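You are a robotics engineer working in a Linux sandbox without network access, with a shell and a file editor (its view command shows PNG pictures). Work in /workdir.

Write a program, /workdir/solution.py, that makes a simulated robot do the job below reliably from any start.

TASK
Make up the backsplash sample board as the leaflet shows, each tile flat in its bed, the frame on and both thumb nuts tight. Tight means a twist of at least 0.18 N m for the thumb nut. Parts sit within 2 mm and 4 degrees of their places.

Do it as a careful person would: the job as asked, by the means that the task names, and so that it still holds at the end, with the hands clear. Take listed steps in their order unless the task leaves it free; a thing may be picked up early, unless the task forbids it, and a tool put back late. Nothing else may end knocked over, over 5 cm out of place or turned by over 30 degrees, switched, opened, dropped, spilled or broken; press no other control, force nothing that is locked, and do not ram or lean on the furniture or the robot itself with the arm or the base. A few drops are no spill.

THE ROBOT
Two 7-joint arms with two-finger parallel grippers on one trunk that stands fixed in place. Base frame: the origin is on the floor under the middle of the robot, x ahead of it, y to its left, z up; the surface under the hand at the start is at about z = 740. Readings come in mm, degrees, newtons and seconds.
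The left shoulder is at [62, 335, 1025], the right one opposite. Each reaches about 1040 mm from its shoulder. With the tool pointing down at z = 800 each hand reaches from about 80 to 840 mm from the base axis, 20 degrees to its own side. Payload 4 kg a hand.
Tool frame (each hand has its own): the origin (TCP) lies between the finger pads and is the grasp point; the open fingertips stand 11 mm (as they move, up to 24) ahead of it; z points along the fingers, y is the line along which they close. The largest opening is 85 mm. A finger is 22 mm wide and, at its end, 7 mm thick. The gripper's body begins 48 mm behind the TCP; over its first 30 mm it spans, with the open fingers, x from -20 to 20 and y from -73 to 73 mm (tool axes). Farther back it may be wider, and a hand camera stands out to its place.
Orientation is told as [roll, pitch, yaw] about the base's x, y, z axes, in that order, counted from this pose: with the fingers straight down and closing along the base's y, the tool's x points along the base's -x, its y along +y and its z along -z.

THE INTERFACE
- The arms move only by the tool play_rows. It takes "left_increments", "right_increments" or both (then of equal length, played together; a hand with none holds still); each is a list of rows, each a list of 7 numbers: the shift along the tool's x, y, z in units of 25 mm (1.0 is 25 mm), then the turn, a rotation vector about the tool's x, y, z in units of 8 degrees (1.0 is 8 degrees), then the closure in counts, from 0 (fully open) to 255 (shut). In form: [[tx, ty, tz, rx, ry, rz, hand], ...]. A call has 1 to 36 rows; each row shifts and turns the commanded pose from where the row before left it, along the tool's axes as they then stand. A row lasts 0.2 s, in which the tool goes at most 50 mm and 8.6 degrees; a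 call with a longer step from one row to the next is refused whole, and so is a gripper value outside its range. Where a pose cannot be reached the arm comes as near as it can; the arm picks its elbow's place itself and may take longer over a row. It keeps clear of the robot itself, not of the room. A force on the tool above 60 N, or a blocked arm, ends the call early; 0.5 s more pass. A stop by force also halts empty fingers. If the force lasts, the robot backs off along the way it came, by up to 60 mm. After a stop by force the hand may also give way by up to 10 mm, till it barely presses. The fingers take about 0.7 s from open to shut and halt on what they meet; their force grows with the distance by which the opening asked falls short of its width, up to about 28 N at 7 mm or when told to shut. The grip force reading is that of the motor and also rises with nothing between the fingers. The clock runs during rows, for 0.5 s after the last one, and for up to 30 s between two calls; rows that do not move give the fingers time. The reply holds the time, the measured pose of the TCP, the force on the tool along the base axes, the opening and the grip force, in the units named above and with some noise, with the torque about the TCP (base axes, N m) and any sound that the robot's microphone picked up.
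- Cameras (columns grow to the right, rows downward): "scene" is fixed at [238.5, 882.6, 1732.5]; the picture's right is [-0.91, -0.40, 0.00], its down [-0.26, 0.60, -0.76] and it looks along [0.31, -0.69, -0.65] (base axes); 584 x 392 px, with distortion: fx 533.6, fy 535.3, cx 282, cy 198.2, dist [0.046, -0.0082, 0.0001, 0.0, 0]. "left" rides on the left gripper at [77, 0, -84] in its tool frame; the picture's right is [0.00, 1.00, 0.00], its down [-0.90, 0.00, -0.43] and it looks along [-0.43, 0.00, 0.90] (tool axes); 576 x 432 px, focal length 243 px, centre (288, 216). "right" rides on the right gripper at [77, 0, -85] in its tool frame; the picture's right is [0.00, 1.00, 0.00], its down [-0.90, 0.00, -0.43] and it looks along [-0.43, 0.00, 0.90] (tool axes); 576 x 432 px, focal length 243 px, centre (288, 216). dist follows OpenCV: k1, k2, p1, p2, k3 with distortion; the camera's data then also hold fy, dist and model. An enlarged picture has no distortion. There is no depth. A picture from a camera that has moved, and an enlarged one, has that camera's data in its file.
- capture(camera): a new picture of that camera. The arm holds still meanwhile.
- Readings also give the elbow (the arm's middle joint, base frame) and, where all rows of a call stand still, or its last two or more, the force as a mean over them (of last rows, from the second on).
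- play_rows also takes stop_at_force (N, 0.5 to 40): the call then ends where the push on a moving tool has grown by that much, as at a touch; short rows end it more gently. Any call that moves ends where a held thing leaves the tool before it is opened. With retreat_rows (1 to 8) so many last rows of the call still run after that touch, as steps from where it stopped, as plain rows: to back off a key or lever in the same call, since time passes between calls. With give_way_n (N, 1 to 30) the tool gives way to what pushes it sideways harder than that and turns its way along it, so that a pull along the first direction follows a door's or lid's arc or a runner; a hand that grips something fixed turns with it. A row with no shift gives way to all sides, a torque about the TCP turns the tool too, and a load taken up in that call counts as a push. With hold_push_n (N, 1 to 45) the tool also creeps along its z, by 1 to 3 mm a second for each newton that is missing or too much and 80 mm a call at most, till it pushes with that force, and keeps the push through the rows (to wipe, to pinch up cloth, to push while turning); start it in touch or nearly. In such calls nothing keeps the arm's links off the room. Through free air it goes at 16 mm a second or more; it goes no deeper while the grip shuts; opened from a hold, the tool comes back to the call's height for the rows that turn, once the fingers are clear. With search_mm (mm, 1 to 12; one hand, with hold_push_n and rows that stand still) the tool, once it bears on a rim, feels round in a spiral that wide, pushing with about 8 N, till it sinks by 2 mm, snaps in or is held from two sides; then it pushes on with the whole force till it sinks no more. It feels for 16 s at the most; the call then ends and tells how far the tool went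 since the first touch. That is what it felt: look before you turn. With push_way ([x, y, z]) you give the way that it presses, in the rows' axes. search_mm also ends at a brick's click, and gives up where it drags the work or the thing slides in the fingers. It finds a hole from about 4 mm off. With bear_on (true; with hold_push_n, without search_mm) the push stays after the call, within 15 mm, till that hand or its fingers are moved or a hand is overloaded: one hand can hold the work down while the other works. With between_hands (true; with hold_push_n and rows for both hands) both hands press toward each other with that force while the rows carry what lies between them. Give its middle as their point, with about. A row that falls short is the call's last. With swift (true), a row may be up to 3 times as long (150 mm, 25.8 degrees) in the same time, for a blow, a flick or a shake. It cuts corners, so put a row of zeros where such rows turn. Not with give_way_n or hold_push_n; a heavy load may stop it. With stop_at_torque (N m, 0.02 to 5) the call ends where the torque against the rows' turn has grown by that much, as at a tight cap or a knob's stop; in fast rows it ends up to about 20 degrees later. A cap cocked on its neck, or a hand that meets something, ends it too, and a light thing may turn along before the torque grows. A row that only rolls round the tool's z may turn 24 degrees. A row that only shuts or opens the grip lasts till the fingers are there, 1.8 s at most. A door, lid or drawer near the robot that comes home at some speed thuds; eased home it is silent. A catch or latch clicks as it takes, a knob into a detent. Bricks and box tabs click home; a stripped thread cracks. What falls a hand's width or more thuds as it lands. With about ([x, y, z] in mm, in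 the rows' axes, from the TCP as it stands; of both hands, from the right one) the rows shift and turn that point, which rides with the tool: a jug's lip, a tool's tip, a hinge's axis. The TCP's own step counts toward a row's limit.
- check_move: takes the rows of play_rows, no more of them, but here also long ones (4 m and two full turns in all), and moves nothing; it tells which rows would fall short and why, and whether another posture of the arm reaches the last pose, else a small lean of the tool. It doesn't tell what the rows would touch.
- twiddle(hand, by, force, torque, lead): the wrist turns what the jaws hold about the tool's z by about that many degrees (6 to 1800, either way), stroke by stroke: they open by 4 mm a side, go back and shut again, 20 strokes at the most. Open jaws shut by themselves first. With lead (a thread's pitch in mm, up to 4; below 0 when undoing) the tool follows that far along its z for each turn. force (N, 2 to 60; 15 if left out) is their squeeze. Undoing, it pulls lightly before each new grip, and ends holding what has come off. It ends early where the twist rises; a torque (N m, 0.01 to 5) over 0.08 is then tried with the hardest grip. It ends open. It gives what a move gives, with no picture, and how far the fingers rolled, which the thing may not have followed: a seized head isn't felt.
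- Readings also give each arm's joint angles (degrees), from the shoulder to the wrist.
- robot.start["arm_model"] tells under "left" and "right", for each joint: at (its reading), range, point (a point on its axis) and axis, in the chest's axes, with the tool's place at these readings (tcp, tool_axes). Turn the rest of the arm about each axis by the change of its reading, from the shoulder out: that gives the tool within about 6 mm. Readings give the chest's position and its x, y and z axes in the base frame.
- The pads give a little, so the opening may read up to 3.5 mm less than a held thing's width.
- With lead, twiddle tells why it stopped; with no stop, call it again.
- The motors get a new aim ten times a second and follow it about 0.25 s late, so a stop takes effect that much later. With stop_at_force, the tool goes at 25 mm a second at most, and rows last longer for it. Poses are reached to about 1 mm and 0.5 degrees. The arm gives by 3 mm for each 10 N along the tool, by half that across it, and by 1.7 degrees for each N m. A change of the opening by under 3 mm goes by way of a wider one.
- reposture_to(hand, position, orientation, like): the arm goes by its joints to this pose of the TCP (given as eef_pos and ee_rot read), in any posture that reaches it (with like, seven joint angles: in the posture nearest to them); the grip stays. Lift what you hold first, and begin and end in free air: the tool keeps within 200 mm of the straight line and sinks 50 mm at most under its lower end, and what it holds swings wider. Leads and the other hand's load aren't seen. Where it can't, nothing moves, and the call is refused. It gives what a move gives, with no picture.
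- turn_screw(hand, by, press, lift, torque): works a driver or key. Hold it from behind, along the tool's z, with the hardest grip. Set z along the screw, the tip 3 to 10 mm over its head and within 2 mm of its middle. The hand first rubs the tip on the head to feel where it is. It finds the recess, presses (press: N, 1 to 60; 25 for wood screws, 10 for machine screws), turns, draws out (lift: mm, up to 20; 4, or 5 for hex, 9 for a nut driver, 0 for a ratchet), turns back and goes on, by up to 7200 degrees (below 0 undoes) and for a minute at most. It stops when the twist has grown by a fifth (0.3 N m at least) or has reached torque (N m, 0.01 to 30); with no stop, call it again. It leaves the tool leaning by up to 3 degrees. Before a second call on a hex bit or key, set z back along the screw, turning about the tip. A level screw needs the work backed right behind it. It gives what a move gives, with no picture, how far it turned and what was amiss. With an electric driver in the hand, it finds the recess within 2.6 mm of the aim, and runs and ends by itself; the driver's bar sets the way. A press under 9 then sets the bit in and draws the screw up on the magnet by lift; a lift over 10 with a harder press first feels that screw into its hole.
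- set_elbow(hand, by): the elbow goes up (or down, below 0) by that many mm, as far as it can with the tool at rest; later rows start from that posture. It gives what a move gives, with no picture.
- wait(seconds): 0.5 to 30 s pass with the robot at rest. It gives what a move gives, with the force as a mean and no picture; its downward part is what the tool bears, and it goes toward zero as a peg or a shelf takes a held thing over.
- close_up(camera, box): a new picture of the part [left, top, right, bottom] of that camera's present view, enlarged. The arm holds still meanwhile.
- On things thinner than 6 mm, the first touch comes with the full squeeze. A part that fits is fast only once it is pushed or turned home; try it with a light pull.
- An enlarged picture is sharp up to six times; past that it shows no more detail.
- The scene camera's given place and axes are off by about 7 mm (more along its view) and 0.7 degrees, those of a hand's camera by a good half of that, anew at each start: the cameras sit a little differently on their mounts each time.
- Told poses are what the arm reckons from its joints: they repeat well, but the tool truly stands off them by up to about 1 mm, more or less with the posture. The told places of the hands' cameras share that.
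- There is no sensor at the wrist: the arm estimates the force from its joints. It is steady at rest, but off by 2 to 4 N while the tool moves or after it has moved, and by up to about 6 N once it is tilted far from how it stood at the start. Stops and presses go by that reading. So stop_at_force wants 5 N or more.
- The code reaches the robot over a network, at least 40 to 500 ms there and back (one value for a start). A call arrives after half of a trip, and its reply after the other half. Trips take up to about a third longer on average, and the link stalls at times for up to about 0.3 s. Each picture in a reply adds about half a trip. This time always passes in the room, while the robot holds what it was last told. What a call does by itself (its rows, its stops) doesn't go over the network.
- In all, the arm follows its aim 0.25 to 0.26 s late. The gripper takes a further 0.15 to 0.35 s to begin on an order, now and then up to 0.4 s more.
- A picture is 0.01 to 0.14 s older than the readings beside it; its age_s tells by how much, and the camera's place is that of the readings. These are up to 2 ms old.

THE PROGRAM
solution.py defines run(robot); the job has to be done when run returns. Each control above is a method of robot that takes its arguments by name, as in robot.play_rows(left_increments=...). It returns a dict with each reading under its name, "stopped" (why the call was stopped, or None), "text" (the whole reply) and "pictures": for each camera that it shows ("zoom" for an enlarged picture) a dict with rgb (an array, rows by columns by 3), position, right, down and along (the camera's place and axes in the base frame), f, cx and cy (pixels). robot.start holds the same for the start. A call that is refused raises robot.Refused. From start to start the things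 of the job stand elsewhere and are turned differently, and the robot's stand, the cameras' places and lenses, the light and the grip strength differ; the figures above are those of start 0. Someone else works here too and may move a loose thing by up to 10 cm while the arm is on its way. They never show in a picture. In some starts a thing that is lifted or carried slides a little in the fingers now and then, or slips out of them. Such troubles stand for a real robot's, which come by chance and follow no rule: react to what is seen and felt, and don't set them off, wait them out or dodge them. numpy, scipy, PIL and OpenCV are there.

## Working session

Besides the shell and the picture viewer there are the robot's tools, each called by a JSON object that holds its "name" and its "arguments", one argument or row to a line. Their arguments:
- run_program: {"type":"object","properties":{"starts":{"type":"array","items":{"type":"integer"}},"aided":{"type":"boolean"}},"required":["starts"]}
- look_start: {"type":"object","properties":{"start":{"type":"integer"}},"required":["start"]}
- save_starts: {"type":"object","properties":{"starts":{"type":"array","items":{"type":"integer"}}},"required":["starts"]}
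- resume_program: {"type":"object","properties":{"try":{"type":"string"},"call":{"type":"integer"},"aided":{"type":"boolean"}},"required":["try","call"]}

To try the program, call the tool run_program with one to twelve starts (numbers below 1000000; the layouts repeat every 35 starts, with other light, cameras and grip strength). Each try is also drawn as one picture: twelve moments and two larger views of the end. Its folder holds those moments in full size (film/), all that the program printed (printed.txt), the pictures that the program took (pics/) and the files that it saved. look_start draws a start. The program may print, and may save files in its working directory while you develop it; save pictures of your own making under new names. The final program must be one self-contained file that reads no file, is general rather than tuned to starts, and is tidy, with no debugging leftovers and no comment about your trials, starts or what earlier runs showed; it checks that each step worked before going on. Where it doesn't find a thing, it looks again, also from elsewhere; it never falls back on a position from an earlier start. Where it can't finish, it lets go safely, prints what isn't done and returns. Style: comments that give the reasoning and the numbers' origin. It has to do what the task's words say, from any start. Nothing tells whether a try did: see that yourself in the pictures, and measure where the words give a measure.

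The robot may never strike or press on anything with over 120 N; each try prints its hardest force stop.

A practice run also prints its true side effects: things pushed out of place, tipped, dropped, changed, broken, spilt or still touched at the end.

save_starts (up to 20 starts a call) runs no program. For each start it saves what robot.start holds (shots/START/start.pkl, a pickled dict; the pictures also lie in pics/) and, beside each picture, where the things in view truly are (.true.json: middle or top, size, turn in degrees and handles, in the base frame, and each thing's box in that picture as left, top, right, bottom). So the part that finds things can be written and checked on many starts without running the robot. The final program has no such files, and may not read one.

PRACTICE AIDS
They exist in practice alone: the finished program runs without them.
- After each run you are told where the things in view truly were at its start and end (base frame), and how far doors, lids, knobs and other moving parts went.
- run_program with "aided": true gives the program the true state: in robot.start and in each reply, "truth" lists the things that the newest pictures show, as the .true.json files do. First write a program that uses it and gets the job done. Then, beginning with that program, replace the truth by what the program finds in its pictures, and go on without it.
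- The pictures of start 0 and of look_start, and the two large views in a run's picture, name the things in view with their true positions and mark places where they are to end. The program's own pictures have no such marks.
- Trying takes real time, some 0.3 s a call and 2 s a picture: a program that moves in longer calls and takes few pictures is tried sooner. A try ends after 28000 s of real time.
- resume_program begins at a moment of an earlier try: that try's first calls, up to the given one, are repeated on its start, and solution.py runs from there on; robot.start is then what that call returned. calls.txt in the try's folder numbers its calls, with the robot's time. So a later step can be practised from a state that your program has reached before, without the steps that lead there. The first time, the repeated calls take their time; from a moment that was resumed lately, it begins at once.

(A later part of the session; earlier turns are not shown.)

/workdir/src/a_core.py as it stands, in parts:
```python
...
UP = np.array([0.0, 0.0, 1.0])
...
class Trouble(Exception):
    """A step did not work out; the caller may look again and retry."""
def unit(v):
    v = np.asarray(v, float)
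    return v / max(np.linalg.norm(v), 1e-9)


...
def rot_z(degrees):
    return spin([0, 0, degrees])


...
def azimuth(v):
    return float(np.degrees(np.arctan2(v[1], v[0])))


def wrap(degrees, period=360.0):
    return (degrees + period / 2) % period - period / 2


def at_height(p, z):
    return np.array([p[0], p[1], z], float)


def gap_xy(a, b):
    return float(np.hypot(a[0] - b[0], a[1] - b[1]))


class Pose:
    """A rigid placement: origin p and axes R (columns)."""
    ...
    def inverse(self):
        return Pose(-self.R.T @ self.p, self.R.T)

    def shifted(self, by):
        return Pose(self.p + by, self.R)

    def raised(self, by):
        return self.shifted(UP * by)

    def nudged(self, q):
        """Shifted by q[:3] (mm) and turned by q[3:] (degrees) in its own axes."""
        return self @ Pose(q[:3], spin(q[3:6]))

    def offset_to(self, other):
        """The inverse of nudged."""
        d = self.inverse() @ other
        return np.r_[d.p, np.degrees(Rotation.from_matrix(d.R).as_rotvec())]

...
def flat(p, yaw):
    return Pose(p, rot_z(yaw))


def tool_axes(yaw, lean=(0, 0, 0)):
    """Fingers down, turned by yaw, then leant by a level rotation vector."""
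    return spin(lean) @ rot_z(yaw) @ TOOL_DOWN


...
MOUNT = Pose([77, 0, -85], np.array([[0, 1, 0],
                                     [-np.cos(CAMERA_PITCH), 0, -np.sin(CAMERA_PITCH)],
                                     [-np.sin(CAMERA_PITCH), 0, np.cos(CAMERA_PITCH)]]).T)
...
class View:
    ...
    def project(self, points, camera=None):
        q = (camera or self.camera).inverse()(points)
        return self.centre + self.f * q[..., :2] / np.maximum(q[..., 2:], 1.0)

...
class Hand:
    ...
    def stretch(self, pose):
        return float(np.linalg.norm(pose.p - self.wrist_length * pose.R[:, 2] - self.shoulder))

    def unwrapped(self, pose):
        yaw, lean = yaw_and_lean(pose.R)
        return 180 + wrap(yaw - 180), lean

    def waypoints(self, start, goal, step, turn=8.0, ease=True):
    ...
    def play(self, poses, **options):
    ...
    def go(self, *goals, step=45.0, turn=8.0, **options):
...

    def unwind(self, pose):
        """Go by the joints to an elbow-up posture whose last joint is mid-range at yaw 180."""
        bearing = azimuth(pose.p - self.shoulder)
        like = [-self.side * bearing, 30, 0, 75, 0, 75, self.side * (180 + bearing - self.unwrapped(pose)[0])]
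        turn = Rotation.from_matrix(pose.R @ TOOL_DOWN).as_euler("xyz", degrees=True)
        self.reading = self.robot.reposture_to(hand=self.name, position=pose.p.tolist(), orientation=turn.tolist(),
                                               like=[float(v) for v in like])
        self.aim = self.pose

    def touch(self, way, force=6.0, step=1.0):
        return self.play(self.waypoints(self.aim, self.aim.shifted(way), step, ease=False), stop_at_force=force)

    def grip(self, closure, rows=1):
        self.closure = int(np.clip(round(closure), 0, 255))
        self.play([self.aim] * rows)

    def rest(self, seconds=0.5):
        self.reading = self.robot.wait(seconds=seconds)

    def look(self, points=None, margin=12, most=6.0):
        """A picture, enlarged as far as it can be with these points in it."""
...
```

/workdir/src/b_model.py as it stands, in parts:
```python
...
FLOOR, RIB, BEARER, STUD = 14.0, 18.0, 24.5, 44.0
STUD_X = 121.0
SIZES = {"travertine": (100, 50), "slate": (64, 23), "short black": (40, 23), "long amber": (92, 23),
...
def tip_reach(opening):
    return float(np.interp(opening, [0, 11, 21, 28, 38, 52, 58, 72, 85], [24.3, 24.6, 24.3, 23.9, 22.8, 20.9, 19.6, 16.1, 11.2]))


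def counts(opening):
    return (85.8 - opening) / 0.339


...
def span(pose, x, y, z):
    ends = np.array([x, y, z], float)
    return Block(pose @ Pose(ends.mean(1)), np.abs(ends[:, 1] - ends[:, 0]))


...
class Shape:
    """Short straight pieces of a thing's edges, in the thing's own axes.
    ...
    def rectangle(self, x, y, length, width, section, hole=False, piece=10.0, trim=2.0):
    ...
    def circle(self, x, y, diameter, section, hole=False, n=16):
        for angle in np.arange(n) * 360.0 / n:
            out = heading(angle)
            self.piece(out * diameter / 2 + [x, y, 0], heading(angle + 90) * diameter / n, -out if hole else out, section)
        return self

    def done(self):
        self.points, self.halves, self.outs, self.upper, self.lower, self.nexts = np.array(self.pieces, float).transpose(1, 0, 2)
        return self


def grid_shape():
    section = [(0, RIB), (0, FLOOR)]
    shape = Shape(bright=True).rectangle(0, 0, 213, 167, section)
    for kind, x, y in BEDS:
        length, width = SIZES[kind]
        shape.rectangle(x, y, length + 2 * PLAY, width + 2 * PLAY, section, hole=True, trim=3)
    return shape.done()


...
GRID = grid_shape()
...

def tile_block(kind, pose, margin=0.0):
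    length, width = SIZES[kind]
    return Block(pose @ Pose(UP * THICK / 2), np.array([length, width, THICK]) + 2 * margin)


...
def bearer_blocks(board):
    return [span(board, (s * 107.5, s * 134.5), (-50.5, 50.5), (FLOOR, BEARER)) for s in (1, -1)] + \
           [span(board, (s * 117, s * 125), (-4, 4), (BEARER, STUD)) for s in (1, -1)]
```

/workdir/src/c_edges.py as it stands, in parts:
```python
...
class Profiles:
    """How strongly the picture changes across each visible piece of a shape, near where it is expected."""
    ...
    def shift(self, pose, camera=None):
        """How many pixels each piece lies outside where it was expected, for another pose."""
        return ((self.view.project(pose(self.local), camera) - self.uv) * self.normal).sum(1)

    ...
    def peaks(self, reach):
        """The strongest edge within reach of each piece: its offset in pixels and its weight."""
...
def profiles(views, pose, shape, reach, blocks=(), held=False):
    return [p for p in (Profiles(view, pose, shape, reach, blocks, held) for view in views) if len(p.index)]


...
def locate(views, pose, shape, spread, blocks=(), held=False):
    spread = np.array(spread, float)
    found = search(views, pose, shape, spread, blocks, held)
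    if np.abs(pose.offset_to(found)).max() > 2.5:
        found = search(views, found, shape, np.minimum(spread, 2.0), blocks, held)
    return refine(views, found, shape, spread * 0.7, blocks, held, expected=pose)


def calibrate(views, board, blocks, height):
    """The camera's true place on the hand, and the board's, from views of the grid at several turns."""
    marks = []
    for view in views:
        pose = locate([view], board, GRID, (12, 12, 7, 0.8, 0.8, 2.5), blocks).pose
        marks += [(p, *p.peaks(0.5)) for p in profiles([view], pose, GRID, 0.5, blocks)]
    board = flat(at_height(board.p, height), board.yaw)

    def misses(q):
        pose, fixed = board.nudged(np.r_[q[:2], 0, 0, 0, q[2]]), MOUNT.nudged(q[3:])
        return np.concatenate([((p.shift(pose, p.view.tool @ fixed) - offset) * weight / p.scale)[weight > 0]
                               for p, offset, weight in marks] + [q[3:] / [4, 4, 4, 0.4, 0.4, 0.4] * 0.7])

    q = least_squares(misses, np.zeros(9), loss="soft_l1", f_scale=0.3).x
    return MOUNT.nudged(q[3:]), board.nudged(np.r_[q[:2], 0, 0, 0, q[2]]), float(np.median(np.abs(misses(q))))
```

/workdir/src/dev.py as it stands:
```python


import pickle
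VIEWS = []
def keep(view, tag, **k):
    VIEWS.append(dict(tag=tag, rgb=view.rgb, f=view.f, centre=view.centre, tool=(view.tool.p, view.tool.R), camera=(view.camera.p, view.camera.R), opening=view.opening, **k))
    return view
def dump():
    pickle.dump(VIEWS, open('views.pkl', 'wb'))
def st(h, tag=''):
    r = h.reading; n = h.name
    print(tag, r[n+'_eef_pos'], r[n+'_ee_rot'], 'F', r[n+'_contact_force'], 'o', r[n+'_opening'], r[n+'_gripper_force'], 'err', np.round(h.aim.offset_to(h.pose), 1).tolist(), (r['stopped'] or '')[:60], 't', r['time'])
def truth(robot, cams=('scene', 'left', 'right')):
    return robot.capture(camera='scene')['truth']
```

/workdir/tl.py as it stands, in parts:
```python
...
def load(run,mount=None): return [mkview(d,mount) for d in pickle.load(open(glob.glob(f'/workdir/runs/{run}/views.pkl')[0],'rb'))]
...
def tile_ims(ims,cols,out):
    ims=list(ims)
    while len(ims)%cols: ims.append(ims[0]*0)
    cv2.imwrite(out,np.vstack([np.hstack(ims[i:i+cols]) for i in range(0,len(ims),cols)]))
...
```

View /workdir/pics/s.png

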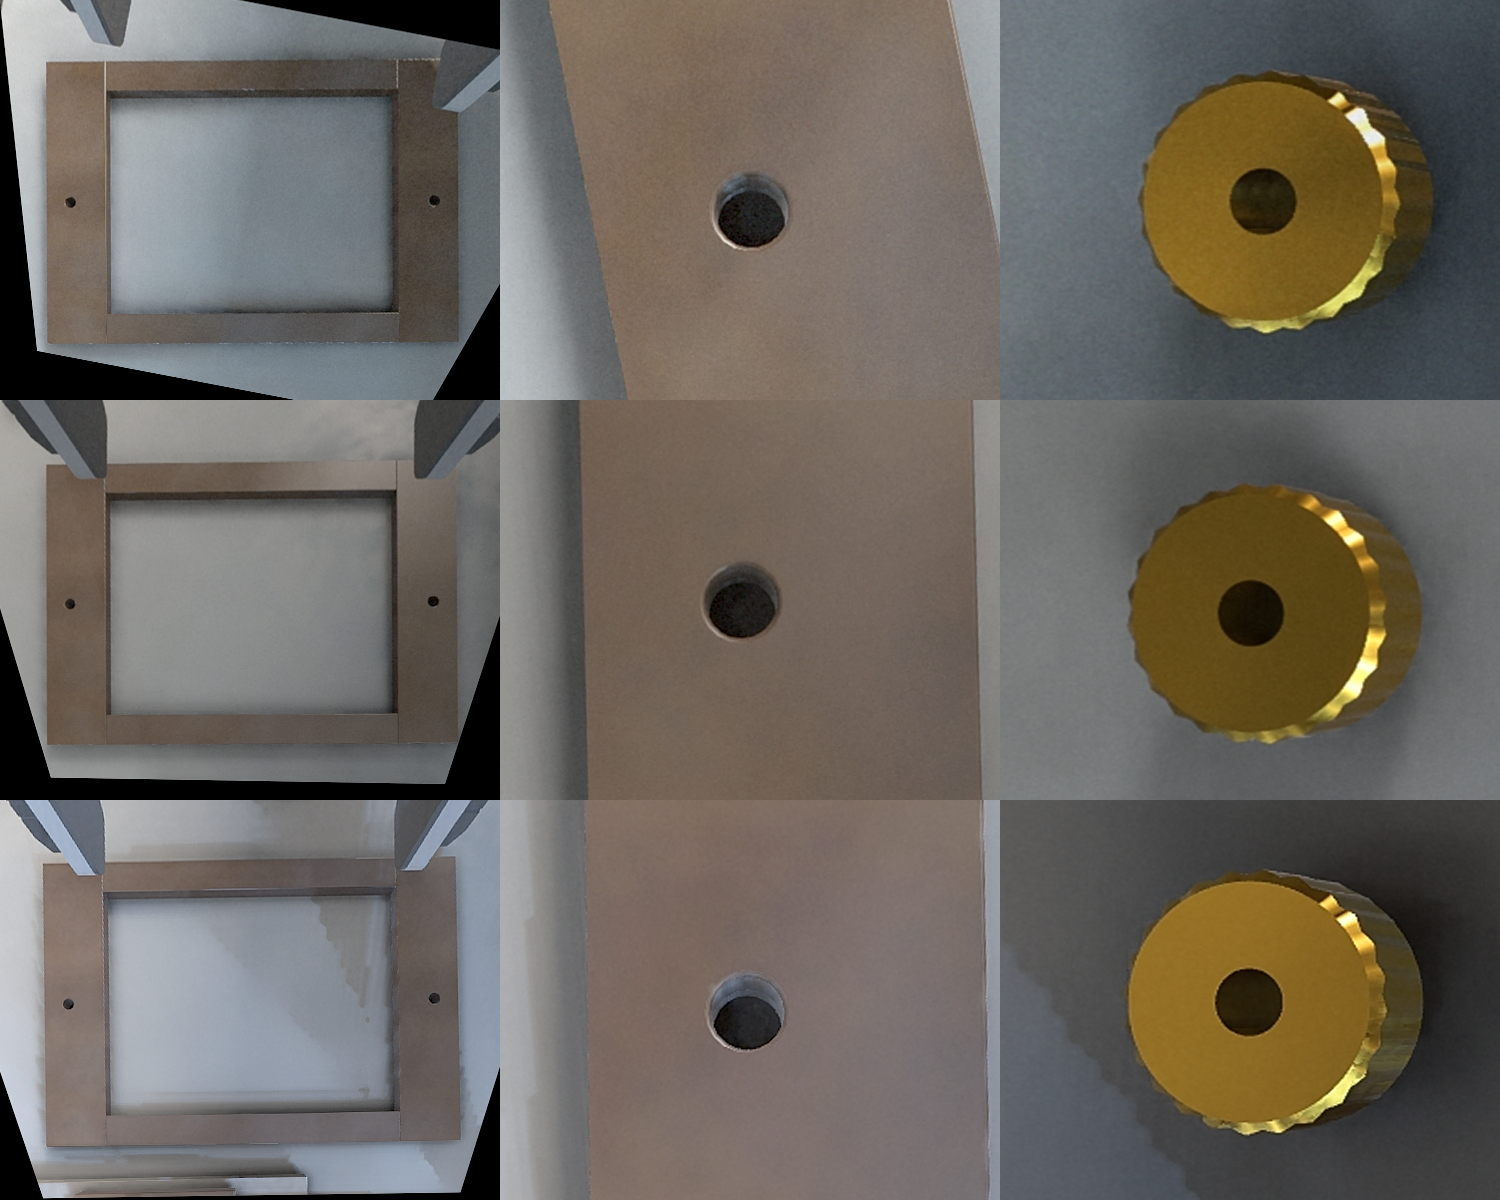

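```bash
cd /workdir; python3 - <<'E'
s=open('src/c_edges.py').read()
i=s.index('def calibrate')
s=s[:i]+'''def calibrate(views, board, blocks):
    """The camera's true place on the hand, and the board's, from views of the grid at several turns."""
    mount = MOUNT
    for spread in ((16, 16, 16, 1.2, 1.2, 3), (2.5, 2.5, 3, 0.6, 0.6, 0.8)):
        marks = []
        for view in views:
            view.camera = view.tool @ mount
            fit = locate([view], board, GRID, spread, blocks)
            if fit.support > 0.5:
                marks += [(p, *p.peaks(0.6)) for p in profiles([view], fit.pose, GRID, 0.6, blocks)]
        if len(marks) < 2:
            raise Trouble("the board's ribs were not clear enough to set the camera by")

        def misses(q):
            pose, fixed = board.nudged(np.r_[q[:2], 0, 0, 0, q[2]]), MOUNT.nudged(q[3:])
            return np.concatenate([((p.shift(pose, p.view.tool @ fixed) - offset) * weight / p.scale)[weight > 0]
                                   for p, offset, weight in marks] + [q[3:] / [4, 4, 6, 0.4, 0.4, 0.4] * 2])

        q = least_squares(misses, np.zeros(9), loss="soft_l1", f_scale=0.5).x
        mount, board, miss = MOUNT.nudged(q[3:]), board.nudged(np.r_[q[:2], 0, 0, 0, q[2]]), np.median(np.abs(misses(q)))
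    return mount, board, float(miss)
'''
open('src/c_edges.py','w').write(s)
s=open('src/b_model.py').read()
s=s.replace("section = [(0, RIB), (0, FLOOR)]","section = [(0, RIB), (-0.35, FLOOR)]")
open('src/b_model.py','w').write(s)
E
cat >> tl.py <<'E'
np.set_printoptions(suppress=True,linewidth=200)
S11=(2,5,8,14,20,26,27,31,34,56)
def truth11(s): return pickle.load(open(f'runs/011_start{s}/truth.pkl','rb'))
def tp(t): return flat([*t['centre'][:2],t['foot_top_z'][0]],t['yaw'])
def S(f,ref): return f'{np.round(ref.offset_to(f.pose),2)} s{f.support:.2f} w{f.sides:.2f} n{f.count} {np.round(f.sigma[[0,1,2,5]],2)}'
def resid(v,pose,sh,bl=(),held=False,reach=.6,key=None):
    p=Profiles(v,pose,sh,reach,bl,held);o,w=p.peaks(reach);o=o/p.scale;out={}
    for k in np.flatnonzero(w>.3):
        i=p.index[k];out.setdefault(key(sh.points[i],sh.outs[i],p.crease[k]),[]).append(o[k])
    return {k:(len(x),round(float(np.median(x)),2)) for k,x in sorted(out.items())}
E
cat > t3.py <<'E'
from tl import *
M={}
for s in S11:
    V=load(f'011_start{s}');B=tp(truth11(s)[0])
    for h in('left','right'):
        t0=time.time();C=[v for v in V if v.tag=='cal' and v.d['hand']==h]
        m,B2,e=calibrate(C,B,bearer_blocks(B));M[s,h]=(m.p,m.R)
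        print(s,h,np.round(MOUNT.offset_to(m),1),np.round(B.offset_to(B2)[[0,1,5]],1),round(e,2),round(time.time()-t0,1),end=' | ')
        for v in C:
            v.camera=v.tool@m;f=locate([v],B2,GRID,(3,3,3,.8,.8,1),bearer_blocks(B));print(np.round(B2.offset_to(f.pose)[[0,1,2,5]],1),round(f.support,2),end=' ')
        print()
pickle.dump(M,open('mounts11.pkl','wb'))
E
python3 t3.py
```

```text
2 left [ 1.1 -2.7 -6.7 -0.1 -0.3  0.1] [-0.6 -0.7  0.1] 0.2 0.4 | [ 0.  -0.   0.2  0. ] 0.74 [0.  0.1 0.1 0. ] 0.93 [-1.3 -0.8  1.6 -0.3] 0.72 
2 right [-5.3 -0.6  2.7 -0.1 -0.2  0.4] [ 0.4  0.4 -0.2] 0.23 0.6 | [ 0.   0.1 -0.3 -0. ] 0.97 [-0.1 -0.1  0.1 -0. ] 0.99 [-0.2 -0.2  0.3 -0. ] 0.91 
5 left [ 0.8 -0.  10.3  0.3  0.   0.1] [ 0.5 -0.4  0.2] 0.24 0.5 | [ 0.1  0.  -0.2  0. ] 0.93 [ 0.  -0.1 -0.1 -0. ] 0.97 [-0.2  0.1  0.4 -0.1] 0.96 
5 right [ 3.6  2.2  2.   0.3 -0.1  0.2] [-0.1 -0.7  0.1] 0.36 0.5 | [-0.2 -0.3  0.4 -0.1] 0.94 [-0.3  0.  -0.2  0. ] 0.97 [ 0.4  0.1 -0.7 -0.1] 0.79 
8 left [ 1.3  0.2  8.8  0.5  0.  -0.1] [-1.1  0.   0.6] 0.27 0.6 | [ 0.3 -0.1 -0.5  0. ] 0.95 [-0.  -0.  -0.1 -0. ] 0.93 [ 0.1  0.2  0.5 -0.1] 0.94 
8 right [-2.8 -2.3  1.1 -0.2 -0.1 -0. ] [ 1.  -0.6  0.6] 0.16 0.3 | [ 1.1 -1.5 -2.  -0. ] 0.64 [-0.8  0.1  1.4 -0.1] 1.0 [-0.1  1.   1.3 -0.1] 0.68 
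14 left [-0.9  0.2 -5.1  0.1 -0.5  0.3] [ 0.5  0.3 -0.2] 0.27 0.5 | [ 0.   0.1  0.3 -0. ] 0.99 [ 0.2 -0.  -0.3 -0. ] 1.0 [ 0.  -0.2  0.3  0. ] 1.0 
14 right [ 0.1  3.1  6.6  0.5  0.1 -0. ] [ 0.8 -1.   0. ] 0.31 0.5 | [ 0.2  0.3  0.6 -0. ] 1.0 [ 0.2 -0.1 -0.5 -0.1] 1.0 [-0.   0.  -0.1  0. ] 0.97 
20 left [ 1.3 -3.  -6.7  0.4 -0.  -0.1] [ 0.5 -0.9 -0.3] 0.29 0.6 | [ 0.   0.  -0.5 -0. ] 0.94 [-0.1  0.1  0.3  0. ] 0.93 [ 0.2  0.1 -0.3 -0.1] 0.93 
20 right [ 0.4  0.1  4.7  0.2 -0.2  0. ] [ 0.3 -1.  -0. ] 0.31 0.4 | [ 0.4 -0.4  0.8  0. ] 0.9 [ 0.3 -0.1  0.8 -0.1] 0.89 [-0.1 -0.4  0.6 -0.1] 0.79 
26 left [ 1.3 -1.6 -6.6  0.3  0.  -0.1] [ 0.2 -0.4 -0. ] 0.22 0.4 | [-0.1  0.4  0.7 -0.1] 0.83 [ 0.2 -0.1  0.4  0. ] 0.95 [1.1 0.3 2.5 0. ] 0.8 
26 right [ 2.7 -1.1  5.3  0.4 -0.3  0.2] [-0.3 -1.  -0.3] 0.26 0.6 | [ 0.1 -0.   0.   0. ] 0.96 [-0.1  0.1 -0.3  0. ] 0.96 [ 0.1  0.1  0.2 -0. ] 0.98 
27 left [ 2.3 -2.7 -0.3  0.5 -0.3  0.5] [ 0.3 -0.3  0. ] 0.26 0.5 | [-0.1  0.1  0.3  0. ] 1.0 [ 0.1  0.  -0.2 -0. ] 0.99 [ 0.1 -0.1  0.2  0. ] 1.0 
27 right [ 0.8 -6.1 -3.4  0.2 -0.6  0.1] [ 0.3 -0.8  0.3] 0.18 0.5 | [ 0.1 -0.5  0.9  0.1] 0.82 [-0.   0.2  0.2 -0. ] 0.93 [-0.  -0.1 -0.   0. ] 0.91 
31 left [ 2.6 -0.3  2.5  0.4 -0.1 -0.1] [ 0.4 -0.4 -0.3] 0.21 0.6 | [-0.   0.  -0.3 -0. ] 0.9 [0. 0. 0. 0.] 0.97 [-0.1 -0.4  0.5 -0.1] 0.9 
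31 right [-3.4 -2.1 -7.3  0.1  0.1  0.1] [-0.6 -0.7  0. ] 0.18 0.4 | [-0.2 -0.1  0.   0.1] 0.72 [ 0.3  0.   1.  -0. ] 0.99 [-0.  -0.7  0.8 -0. ] 0.72 
34 left [ 1.   1.6 -2.   0.  -0.  -0.1] [ 0.5 -0.3 -0.4] 0.35 0.3 | [-0.1 -0.6  1.   0.1] 0.78 [-0.9 -0.4  1.   0.1] 0.93 [-0.2 -0.7  0.8 -0.2] 0.81 
34 right [ 0.7 -0.9  2.1  0.1 -0.2 -0. ] [ 0.5 -0.3 -0.7] 0.27 0.5 | [ 0.1  0.1 -0.5  0. ] 0.89 [-0.1 -0.   0.1  0. ] 0.97 [-0.1 -0.2  0.3 -0. ] 0.9 
56 left [-1.3 -2.4  0.2  0.2 -0.   0.3] [-1.7 -0.2 -0.3] 0.33 0.4 | [ 0.  -0.1  0.2 -0. ] 0.95 [ 0.   0.1  0.1 -0.1] 0.94 [ 0.5 -0.8 -1.   0.1] 0.97 
56 right [-1.2  1.   0.1  0.1 -0.2  0.2] [-1.  -0.3 -0.4] 0.22 0.5 | [-0.  -0.2  0.1  0. ] 0.95 [-0.  -0.  -0.4 -0. ] 0.96 [-0.  -0.  -0.1 -0. ] 0.98 
```

```bash
cd /workdir; cat >> tl.py <<'E'
def load11(s):
    M=pickle.load(open('mounts11.pkl','rb'));V=load(f'011_start{s}')
    for v in V: v.camera=v.tool@Pose(*M[s,v.d['hand']])
    return V
E
cat > t3.py <<'E'
from tl import *
sec=[(0,9),(0,0)]
sh=Shape().rectangle(0,0,276,188,sec).rectangle(0,0,196,148,sec,hole=True).done()
acc={}
for s in S11:
    V=load11(s);v=[v for v in V if v.tag=='frame'][0];F=flat(v.d['at'],v.d['yaw'])
    if s==2: continue
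    f=locate([v],F,sh,(4,4,.5,.3,.3,1.5));print(s,S(f,F),end=' ')
    r=resid(v,f.pose,sh,reach=1.6,key=lambda p,o,c:('out' if p@o>0 else 'in','x' if o[0] else 'y',int(p[2]),'c' if c else 's'))
    for k,x in r.items(): acc.setdefault(k,[]).append(x[1])
    H=[]
    for sx in(1,-1):
        c=Shape().circle(sx*121,0,7.2,[(0,9),(0,0)],hole=True,n=10).done()
        g=locate([v],f.pose,c,(2,2,0,0,0,0));H.append(f.pose.offset_to(g.pose)[:2]+[sx*121,0])
    print(np.round(H,1).tolist())
for k,x in acc.items(): print(k,x)
for s in S11:
    V=load11(s);B=tp(truth11(s)[0]);out=[]
    for sx in (1,-1):
        A=[];b=[]
        for v in V:
            if v.tag=='cal' and v.d['hand']=='left':
                f=locate([v],B,GRID,(3,3,3,.8,.8,1),bearer_blocks(B))
                if s in(5,27): 
                    X,Y=np.meshgrid((np.arange(240)-120)/8,-(np.arange(240)-120)/8);G=f.pose(np.stack([X+sx*121,Y,X*0+44],-1))
                    im=cv2.remap(v.rgb,v.project(G).astype(np.float32),None,cv2.INTER_CUBIC)[:,:,::-1].copy();cv2.drawMarker(im,(120,120),(0,0,255),0,12);out.append(im)
    if out: tile_ims(out,6,f'pics/s{s}.png')
cv2.imwrite('pics/s.png',np.vstack([cv2.imread('pics/s5.png'),cv2.imread('pics/s27.png')]))
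E
python3 t3.py
```

```text
5 [ 1.21 -0.98 -0.51  0.53 -0.05  0.18] s0.78 w0.78 n145 [0.06 0.03 0.05 0.02] [[121.9, 0.9], [-121.7, 0.7]]
8 [ 0.42 -1.88 -0.65  0.46 -0.09  0.02] s0.73 w0.59 n129 [0.07 0.03 0.05 0.02] [[121.7, 0.8], [-121.6, 1.0]]
14 [ 0.23 -0.18 -0.92  0.5  -0.14  0.22] s0.68 w0.72 n134 [0.06 0.03 0.06 0.02] [[121.7, 0.7], [-121.2, 1.0]]
20 [ 0.19 -0.8  -0.74  0.44  0.01 -0.5 ] s0.69 w0.93 n137 [0.07 0.03 0.06 0.02] [[121.4, 0.8], [-121.9, 0.6]]
26 [ 0.43 -1.2   0.49  0.36 -0.06  0.39] s0.71 w0.75 n139 [0.08 0.03 0.06 0.02] [[121.7, 0.8], [-121.7, 0.4]]
27 [-0.15 -1.   -0.88  0.65  0.   -0.23] s0.67 w0.67 n123 [0.07 0.03 0.05 0.02] [[121.6, 1.0], [-121.8, 1.0]]
31 [-0.23 -1.98 -0.23  0.65 -0.11 -0.32] s0.73 w0.76 n136 [0.06 0.03 0.05 0.02] [[121.4, 0.9], [-121.7, 0.6]]
34 [-0.39 -1.34  0.41  0.48  0.06 -0.36] s0.72 w0.65 n128 [0.06 0.03 0.05 0.02] [[121.6, 1.1], [-121.7, -0.0]]
56 [-1.65 -1.42 -1.08  0.35  0.07 -0.35] s0.71 w0.78 n134 [0.07 0.03 0.05 0.02] [[122.2, 0.9], [-121.8, 0.6]]
('in', 'x', 0, 's') [-0.06, -0.02, -0.2, 0.07, -0.04, 0.04, 0.01, -0.05, -0.03]
('in', 'x', 9, 'c') [0.34, 0.3, 0.34, 0.41, 0.36, 0.24, 0.13, 0.31, 0.22]
('in', 'y', 0, 's') [-0.77, -0.79, -0.78, -0.76, -1.03, -1.01, -0.3, -0.94, -1.07]
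('in', 'y', 9, 'c') [-0.6, -0.71, -0.62, -0.31, -0.36, -0.66, -0.51, -0.67, -0.59]
('out', 'x', 9, 's') [-0.38, -0.58, -0.51, -0.43, -0.37, -0.48, -0.33, -0.46, -0.38]
('out', 'y', 9, 's') [0.02, -0.0, -0.01, 0.0, 0.02, 0.0, 0.04, 0.06, 0.11]
('in', 'y', 9, 's') [-0.87, -0.06, -0.23, -0.47, 0.06]
```

View /workdir/pics/s.png

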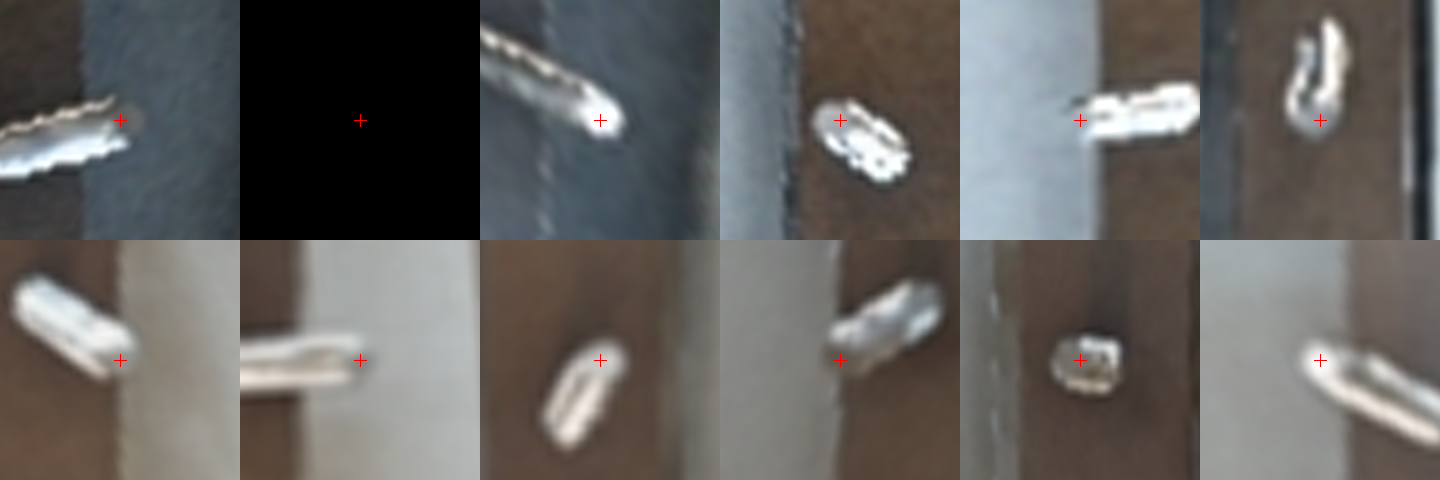

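```bash
cd /workdir; cat > t3.py <<'E'
from tl import *
sec=[(0,9),(0,0)]
sh=Shape().rectangle(0,0,276,190,sec).rectangle(0,0,196,150,sec,hole=True).done()
acc={}
for s in S11[1:]:
    V=load11(s);v=[v for v in V if v.tag=='frame'][0];F=flat(v.d['at'],v.d['yaw'])
    f=locate([v],F,sh,(4,4,2,.5,.5,1.5));print(s,S(f,F),end=' ')
    r=resid(v,f.pose,sh,reach=1.2,key=lambda p,o,c:('out' if p@o>0 else 'in','x' if o[0] else 'y',int(p[2]),'c' if c else 's'))
    for k,x in r.items(): acc.setdefault(k,[]).append(x[1])
    H=[]
    for sx in(1,-1):
        c=Shape().circle(sx*122,0,7.2,[(0,9),(0,0)],hole=True,n=10).done()
        g=locate([v],f.pose,c,(2,2,0,0,0,0));H.append(f.pose.offset_to(g.pose)[:2]+[sx*122,0])
    print(np.round(H,1).tolist())
for k,x in acc.items(): print(k,x)
nut=Shape().circle(0,0,24,[(0,14),(1,13)],n=24).circle(0,0,6.6,[(0,14),(0,0)],hole=True,n=12).done()
for s in S11:
    for v in [v for v in load11(s) if v.tag=='nut'][:1]:
        F=flat(v.d['at'],0);f=locate([v],F,nut,(4,4,2,.3,.3,0));print(s,S(f,F),resid(v,f.pose,nut,key=lambda p,o,c:('out' if p@o>0 else 'in',int(p[2]),'c' if c else 's')))
E
python3 t3.py
```

```text
5 [ 1.1  -0.1  -1.27 -0.2  -0.21  0.18] s0.99 w0.95 n197 [0.06 0.02 0.04 0.02] [[122.4, 0.1], [-122.1, 0.0]]
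8 [ 0.78 -0.95 -1.47 -0.28  0.1  -0.01] s0.87 w0.95 n177 [0.06 0.02 0.04 0.02] [[121.9, 0.2], [-122.3, -0.1]]
14 [ 0.46  0.65 -1.85 -0.22 -0.02  0.16] s0.82 w0.70 n172 [0.06 0.03 0.04 0.02] [[122.0, 0.2], [-121.8, 0.1]]
20 [ 0.15 -0.04 -1.61 -0.39  0.16 -0.41] s0.93 w1.00 n186 [0.07 0.03 0.04 0.02] [[122.1, 0.1], [-122.1, -0.0]]
26 [ 0.12 -0.33 -0.14 -0.3  -0.25  0.43] s0.89 w0.69 n180 [0.07 0.03 0.04 0.02] [[122.1, -0.1], [-121.9, -0.1]]
27 [ 0.14 -0.12 -1.7  -0.09  0.13 -0.27] s0.87 w0.73 n179 [0.06 0.03 0.04 0.02] [[122.3, 0.1], [-122.4, 0.1]]
31 [-0.54 -1.12 -1.04 -0.04 -0.39 -0.27] s0.94 w0.95 n182 [0.05 0.02 0.04 0.02] [[121.9, -0.1], [-121.9, 0.2]]
34 [-0.13 -0.49 -0.34 -0.21  0.14 -0.41] s0.89 w0.74 n182 [0.07 0.03 0.04 0.02] [[121.9, 0.6], [-120.8, 0.3]]
56 [-1.68 -0.58 -1.83 -0.3  -0.11 -0.39] s0.87 w0.82 n181 [0.07 0.03 0.05 0.02] [[122.4, 0.2], [-121.8, 0.5]]
('in', 'x', 0, 's') [-0.37, -0.38, -0.53, -0.18, -0.19, -0.53, -0.15, -0.41, -0.49]
('in', 'x', 9, 'c') [0.06, -0.02, -0.03, 0.07, 0.17, -0.03, 0.02, 0.02, 0.07]
('in', 'y', 0, 's') [-0.32, -0.21, -0.26, -0.39, -0.28, -0.34, -0.32, -0.38, -0.37]
('in', 'y', 9, 'c') [0.08, 0.03, -0.05, 0.12, 0.33, 0.06, 0.04, -0.0, 0.09]
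('out', 'x', 9, 's') [-0.02, -0.06, -0.06, -0.03, -0.03, -0.04, -0.05, -0.04, -0.01]
('out', 'y', 9, 's') [-0.19, -0.17, -0.09, -0.08, -0.07, -0.09, -0.11, -0.17, -0.16]
('in', 'y', 9, 's') [-0.85, 0.03, -0.25, -0.49, -0.07, -0.5, 0.13]
2 [-1.46 -0.7   0.41 -0.03 -0.17 -0.  ] s0.75 w0.80 n48 [0.15 0.05 0.22 0.  ] {('in', 14, 'c'): (6, -0.06), ('in', 14, 's'): (5, 0.01), ('out', 13, 's'): (24, 0.01), ('out', 14, 'c'): (18, -0.08)}
5 [ 1.08 -0.18 -0.06  0.   -0.23  0.  ] s0.83 w1.00 n49 [0.14 0.05 0.21 0.  ] {('in', 0, 's'): (4, 0.05), ('in', 14, 'c'): (5, -0.09), ('in', 14, 's'): (5, 0.09), ('out', 13, 's'): (24, 0.01), ('out', 14, 'c'): (17, -0.11)}
8 [-1.26 -0.48 -2.03 -0.07 -0.35 -0.  ] s0.83 w1.00 n50 [0.13 0.04 0.19 0.  ] {('in', 0, 's'): (2, -0.18), ('in', 14, 'c'): (6, -0.08), ('in', 14, 's'): (5, 0.07), ('out', 13, 's'): (24, -0.0), ('out', 14, 'c'): (15, -0.0)}
14 [-1.11  0.02 -1.32  0.04 -0.24  0.  ] s0.89 w1.00 n47 [0.16 0.04 0.25 0.  ] {('in', 0, 's'): (4, -0.17), ('in', 14, 'c'): (5, -0.01), ('in', 14, 's'): (5, 0.07), ('out', 13, 's'): (24, 0.03), ('out', 14, 'c'): (16, -0.01)}
20 [-0.96  0.13 -2.21 -0.02 -0.11 -0.  ] s0.81 w1.00 n48 [0.16 0.05 0.24 0.  ] {('in', 14, 'c'): (6, -0.11), ('in', 14, 's'): (5, 0.07), ('out', 13, 's'): (24, -0.02), ('out', 14, 'c'): (18, 0.03)}
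26 [-0.08 -0.3  -0.13  0.01 -0.29  0.  ] s0.81 w1.00 n49 [0.15 0.05 0.24 0.  ] {('in', 14, 'c'): (5, -0.15), ('in', 14, 's'): (5, 0.05), ('out', 13, 's'): (23, -0.03), ('out', 14, 'c'): (19, 0.02)}
27 [-0.01  0.12 -1.09  0.01 -0.19 -0.  ] s0.81 w1.00 n49 [0.16 0.05 0.23 0.  ] {('in', 14, 'c'): (6, -0.06), ('in', 14, 's'): (5, 0.12), ('out', 13, 's'): (24, 0.02), ('out', 14, 'c'): (12, -0.11)}
31 [ 0.15 -0.67 -0.85  0.05 -0.13  0.  ] s0.69 w1.00 n49 [0.13 0.05 0.22 0.  ] {('in', 0, 's'): (1, -0.53), ('in', 14, 'c'): (6, -0.01), ('in', 14, 's'): (5, -0.0), ('out', 13, 's'): (23, -0.02), ('out', 14, 'c'): (21, 0.02)}
34 [-0.94 -0.12 -0.49 -0.03 -0.19 -0.  ] s0.72 w1.00 n46 [0.14 0.05 0.24 0.  ] {('in', 0, 's'): (5, -0.46), ('in', 14, 'c'): (5, -0.01), ('in', 14, 's'): (5, 0.06), ('out', 13, 's'): (24, -0.01), ('out', 14, 'c'): (18, 0.03)}
56 [-0.8  -0.36 -0.85  0.   -0.24  0.  ] s0.75 w1.00 n49 [0.15 0.05 0.22 0.  ] {('in', 0, 's'): (2, 0.37), ('in', 14, 'c'): (6, -0.06), ('in', 14, 's'): (5, 0.13), ('out', 13, 's'): (24, -0.0), ('out', 14, 'c'): (17, -0.14)}
```

```bash
cd /workdir
python3 - <<'E'
s=open('src/b_model.py').read()
s=s.replace("STUD_X = 121.0","STUD_X = 122.0")
s=s.replace('''def tile_block(''','''FRAME = (Shape().rectangle(0, 0, 276, 190, [(-0.1, 9), (-0.35, 0)])
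         .rectangle(0, 0, 196, 150, [(0, 9), (-0.35, 0)], hole=True).done())
NUT = (Shape().circle(0, 0, 24, [(0, 14), (1, 13)], n=24).circle(0, 0, 6.6, [(0, 14), (0, 13)], hole=True, n=12).done())


def frame_blocks(pose):
    return [span(pose, (-139, 139), (s * 74, s * 96), (0, 9)) for s in (1, -1)] + \\
           [span(pose, (s * 97, s * 139), (-96, 96), (0, 9)) for s in (1, -1)]


def tile_block(''')
s=s.replace("(s * 107.5, s * 134.5)","(s * 108, s * 135.5)").replace("(s * 117, s * 125)","(s * 118, s * 126)")
open('src/b_model.py','w').write(s)
s=open('src/a_core.py').read()
s=s.replace('''    def unwind(''','''    def settle(self, goal, within=0.2, tries=6):
        """Joint friction leaves the tool up to 0.5 mm short, so the aim is led on by what is missing."""
        for _ in range(tries):
            miss = self.pose.offset_to(goal)
            if np.abs(miss * [1, 1, 0.3, 0.3, 0.3, 1]).max() <= within:
                break
            self.play([self.aim.nudged(miss)])

    def unwind(''')
open('src/a_core.py','w').write(s)
s=open('src/dev.py').read()
s=s.replace("    print(tag, r[n","    log(tag, r[n")
s+='''
LOG = open('log.txt', 'w')
np.set_printoptions(suppress=True, linewidth=200)
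def log(*a): print(*a, file=LOG, flush=True)
def tpose(t): return flat([t['centre'][0], t['centre'][1], t['foot_top_z'][0]], t['yaw'])
def P(p): return f'{np.round(p.p,2).tolist()} yaw {p.yaw:.2f} tilt {p.tilt:.2f}'
def S(f, ref): return f'{np.round(ref.offset_to(f.pose),2)} s{f.support:.2f} w{f.sides:.2f} n{f.count}'
def tr(h, name):
    log('   truth', [(t['centre'], t['yaw'], t['tilt'], t['foot_top_z']) for t in h.robot.capture(camera=h.name)['truth'] if name in t['name']])
'''
open('src/dev.py','w').write(s)
E
cat > exp3.py <<'E'
def calib(h,B):
    d=B.p-h.shoulder; d[2]=0; c=B.p-unit(d)*max(0,np.linalg.norm(d)-640); V=[]
    for yaw,off,z in [(90,0,170),(180,0,170),(270,60,210)]:
        h.go(Pose(c-unit(d)*off+UP*z,tool_axes(yaw))); V.append(h.look())
    h.mount,B,e=calibrate(V,B,bearer_blocks(B)); log('cal',np.round(MOUNT.offset_to(h.mount),2),P(B),e)
    return B
def drag(h,t,top,name,push,opening=0):
    d=t.p-h.shoulder; d[2]=0; r=np.linalg.norm(d); d=unit(d)
    lean=np.degrees(np.arcsin(min(.75,(r-700)/333)))
    R=tool_axes(azimuth(d)+180,np.cross(d,UP)*lean); log('drag',name,P(t),r,lean,push)
    tip=lambda p:Pose(p+d*11*np.cos(np.radians(lean))+UP*11*np.sin(np.radians(lean))-R[:,2]*24.3,R)
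    c=at_height(t.p,top)
    h.closure=255
    h.go(h.aim.raised(900-h.aim.p[2]),tip(c+UP*90-d*40),tip(c+UP*8)); st(h,' above')
    h.touch(-UP*15,force=push); st(h,' touch')
    h.rest(); st(h,' rest')
    for k in range(3):
        h.play(h.waypoints(h.aim,h.aim.shifted(-d*25),5,ease=False)); st(h,' drag')
    tr(h,name)
    h.go(h.aim.raised(60)); tr(h,name)
def run(robot):
    L,R=Hand(robot,'left'),Hand(robot,'right')
    T=robot.start['truth']; B=tpose(T[0])
    for h in (L,R): h.unwind(Pose([520,h.side*520,1050],tool_axes(90)))
    if B.p[1]<0:
        far=sorted([t for t in T[1:11]],key=lambda t:-gap_xy(t['centre'],R.shoulder))
        for t,push in zip(far[:2],(6,10)): drag(R,tpose(t),750,t['name'],push)
        t=max([t for t in T if 'nut' in t['name']],key=lambda t:t['centre'][0]); drag(L,tpose(t),754,'nut',6)
        return
    h=L; B=calib(h,B)
    F=[tpose(t) for t in T if 'frame' in t['name']][0]
    F=flat(F.p,wrap(F.yaw,180))
    h.go(Pose(F.p+UP*150,tool_axes(180))); v=keep(h.look(),'frame'); f=locate([v],F,FRAME,(5,5,2,.5,.5,2)); log('frame',S(f,F)); F=flat(at_height(f.pose.p,740),f.pose.yaw)
    side=-1
    bar=F([0,85*side,0]); Rt=tool_axes(F.yaw+180)
    h.closure=counts(32); h.go(Pose(bar+UP*45,Rt)); h.settle(Pose(bar+UP*45,Rt)); tip=tip_reach(h.opening)
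    h.go(Pose(bar+UP*(tip+4),Rt),step=15,stop_at_force=8); h.touch(-UP*8); st(h,'touch'); z0=h.pose.p[2]-tip
    h.go(Pose(at_height(bar,z0+1.7+tip_reach(20)),Rt)); h.grip(255); st(h,'grip')
    g=h.pose.inverse()@flat(at_height(F.p,z0),F.yaw)
    h.go(h.aim.raised(70),step=10); st(h,'lifted')
    v=keep(h.look(),'heldframe'); f=locate([v],v.tool@g,FRAME,(3,3,8,6,2,2),held=True); log('held',S(f,v.tool@g)); g=v.tool.inverse()@f.pose
    def target(B):
        c=[B@Pose([0,0,BEARER],rot_z(a))@g.inverse() for a in(0,180)]
        return min(c,key=lambda p:h.stretch(p)+1000*(abs(wrap(h.unwrapped(p)[0]-180))>105))
    h.go(target(B).raised(45),step=20,turn=5); h.go(target(B).raised(27),step=10); st(h,'hover')
    v=keep(h.look(),'hoverframe'); f=locate([v],v.tool@g,FRAME,(3,3,4,3,2,2),held=True); log('hover',S(f,v.tool@g)); g=v.tool.inverse()@f.pose
    fb=locate([v],B,GRID,(3,3,2,.2,.2,1),bearer_blocks(B)+frame_blocks(f.pose)); log('board',S(fb,B)); B=flat(fb.pose.p,fb.pose.yaw)
    tg=target(B); h.go(tg.raised(22),step=5); h.settle(tg.raised(22)); log('settled',np.round(tg.raised(22).offset_to(h.pose),2))
    for k in range(3):
        h.touch(-UP*8,force=6,step=2); st(h,'down'); log(np.round(tg.offset_to(h.pose),2))
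    v=keep(h.look(),'downframe'); f=locate([v],v.tool@g,FRAME,(3,3,6,6,6,2),held=True); log('down',S(f,v.tool@g))
    h.grip(counts(28)); h.go(h.aim.raised(60),step=15); tr(h,'sample')
    nuts=sorted([tpose(t) for t in T if 'nut' in t['name']],key=lambda p:p.p[0])
    for n,sx in zip(nuts,(1,-1)):
        stud=B([sx*STUD_X,0,STUD])
        Rt=tool_axes(180)
        if h.stretch(Pose(stud+UP*30,Rt))>725 or h.stretch(Pose(n.p+UP*60,Rt))>725: continue
        h.closure=counts(40); h.go(h.aim.raised(860-h.aim.p[2]),Pose(n.p+UP*120,Rt),Pose(n.p+UP*62,Rt))
        v=keep(h.look(n([[-25,-25,0],[25,25,14]])),'nut'); f=locate([v],n,NUT,(5,5,1,.2,.2,0)); log('nut',S(f,n)); n=flat(at_height(f.pose.p,740),0)
        h.go(Pose(n.p+UP*(tip_reach(26)+5),Rt),step=12,stop_at_force=8); h.settle(Pose(n.p+UP*(tip_reach(26)+5),Rt)); h.grip(255); st(h,'grip')
        g=h.pose.inverse()@n
        h.go(h.aim.raised(80),Pose(stud+UP*60,Rt),Pose(stud+UP*38,Rt),step=25)
        v=keep(h.look(stud+np.array([[-25,-25,-20],[25,25,30]])),'heldnut'); f=locate([v],v.tool@g,NUT,(4,2,3,1,3,0),held=True); log('held',S(f,v.tool@g)); g=v.tool.inverse()@f.pose
        tg=Pose(stud-Rt@g.p+[0,(1.5 if sx<0 else 0),0],Rt); h.go(tg.raised(3),step=5); h.settle(tg.raised(3))
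        h.touch(-UP*12); st(h,'touch'); log(np.round(tg.offset_to(h.pose),2),h.reading['text'])
        if sx<0:
            h.play([h.aim]*3,hold_push_n=8,search_mm=3); st(h,'search'); log(np.round(tg.offset_to(h.pose),2),h.reading['text'])
        for k in range(4):
            h.reading=robot.twiddle(hand='left',by=1800,force=15,torque=0.25,lead=1.0); st(h,'twiddle'); log(np.round(tg.offset_to(h.pose),2),h.reading['text'][:500],[k for k in h.reading])
            if h.reading['stopped']: break
        h.aim=h.pose; h.closure=counts(40); h.go(h.aim.raised(50),step=12); keep(h.look(stud+np.array([[-25,-25,-20],[25,25,10]])),'nuton'); tr(h,'nut')
    h.go(h.aim.raised(150)); dump()
E
cat src/[a-z]_*.py src/dev.py exp3.py > solution.py
```

```text
(no output)
```

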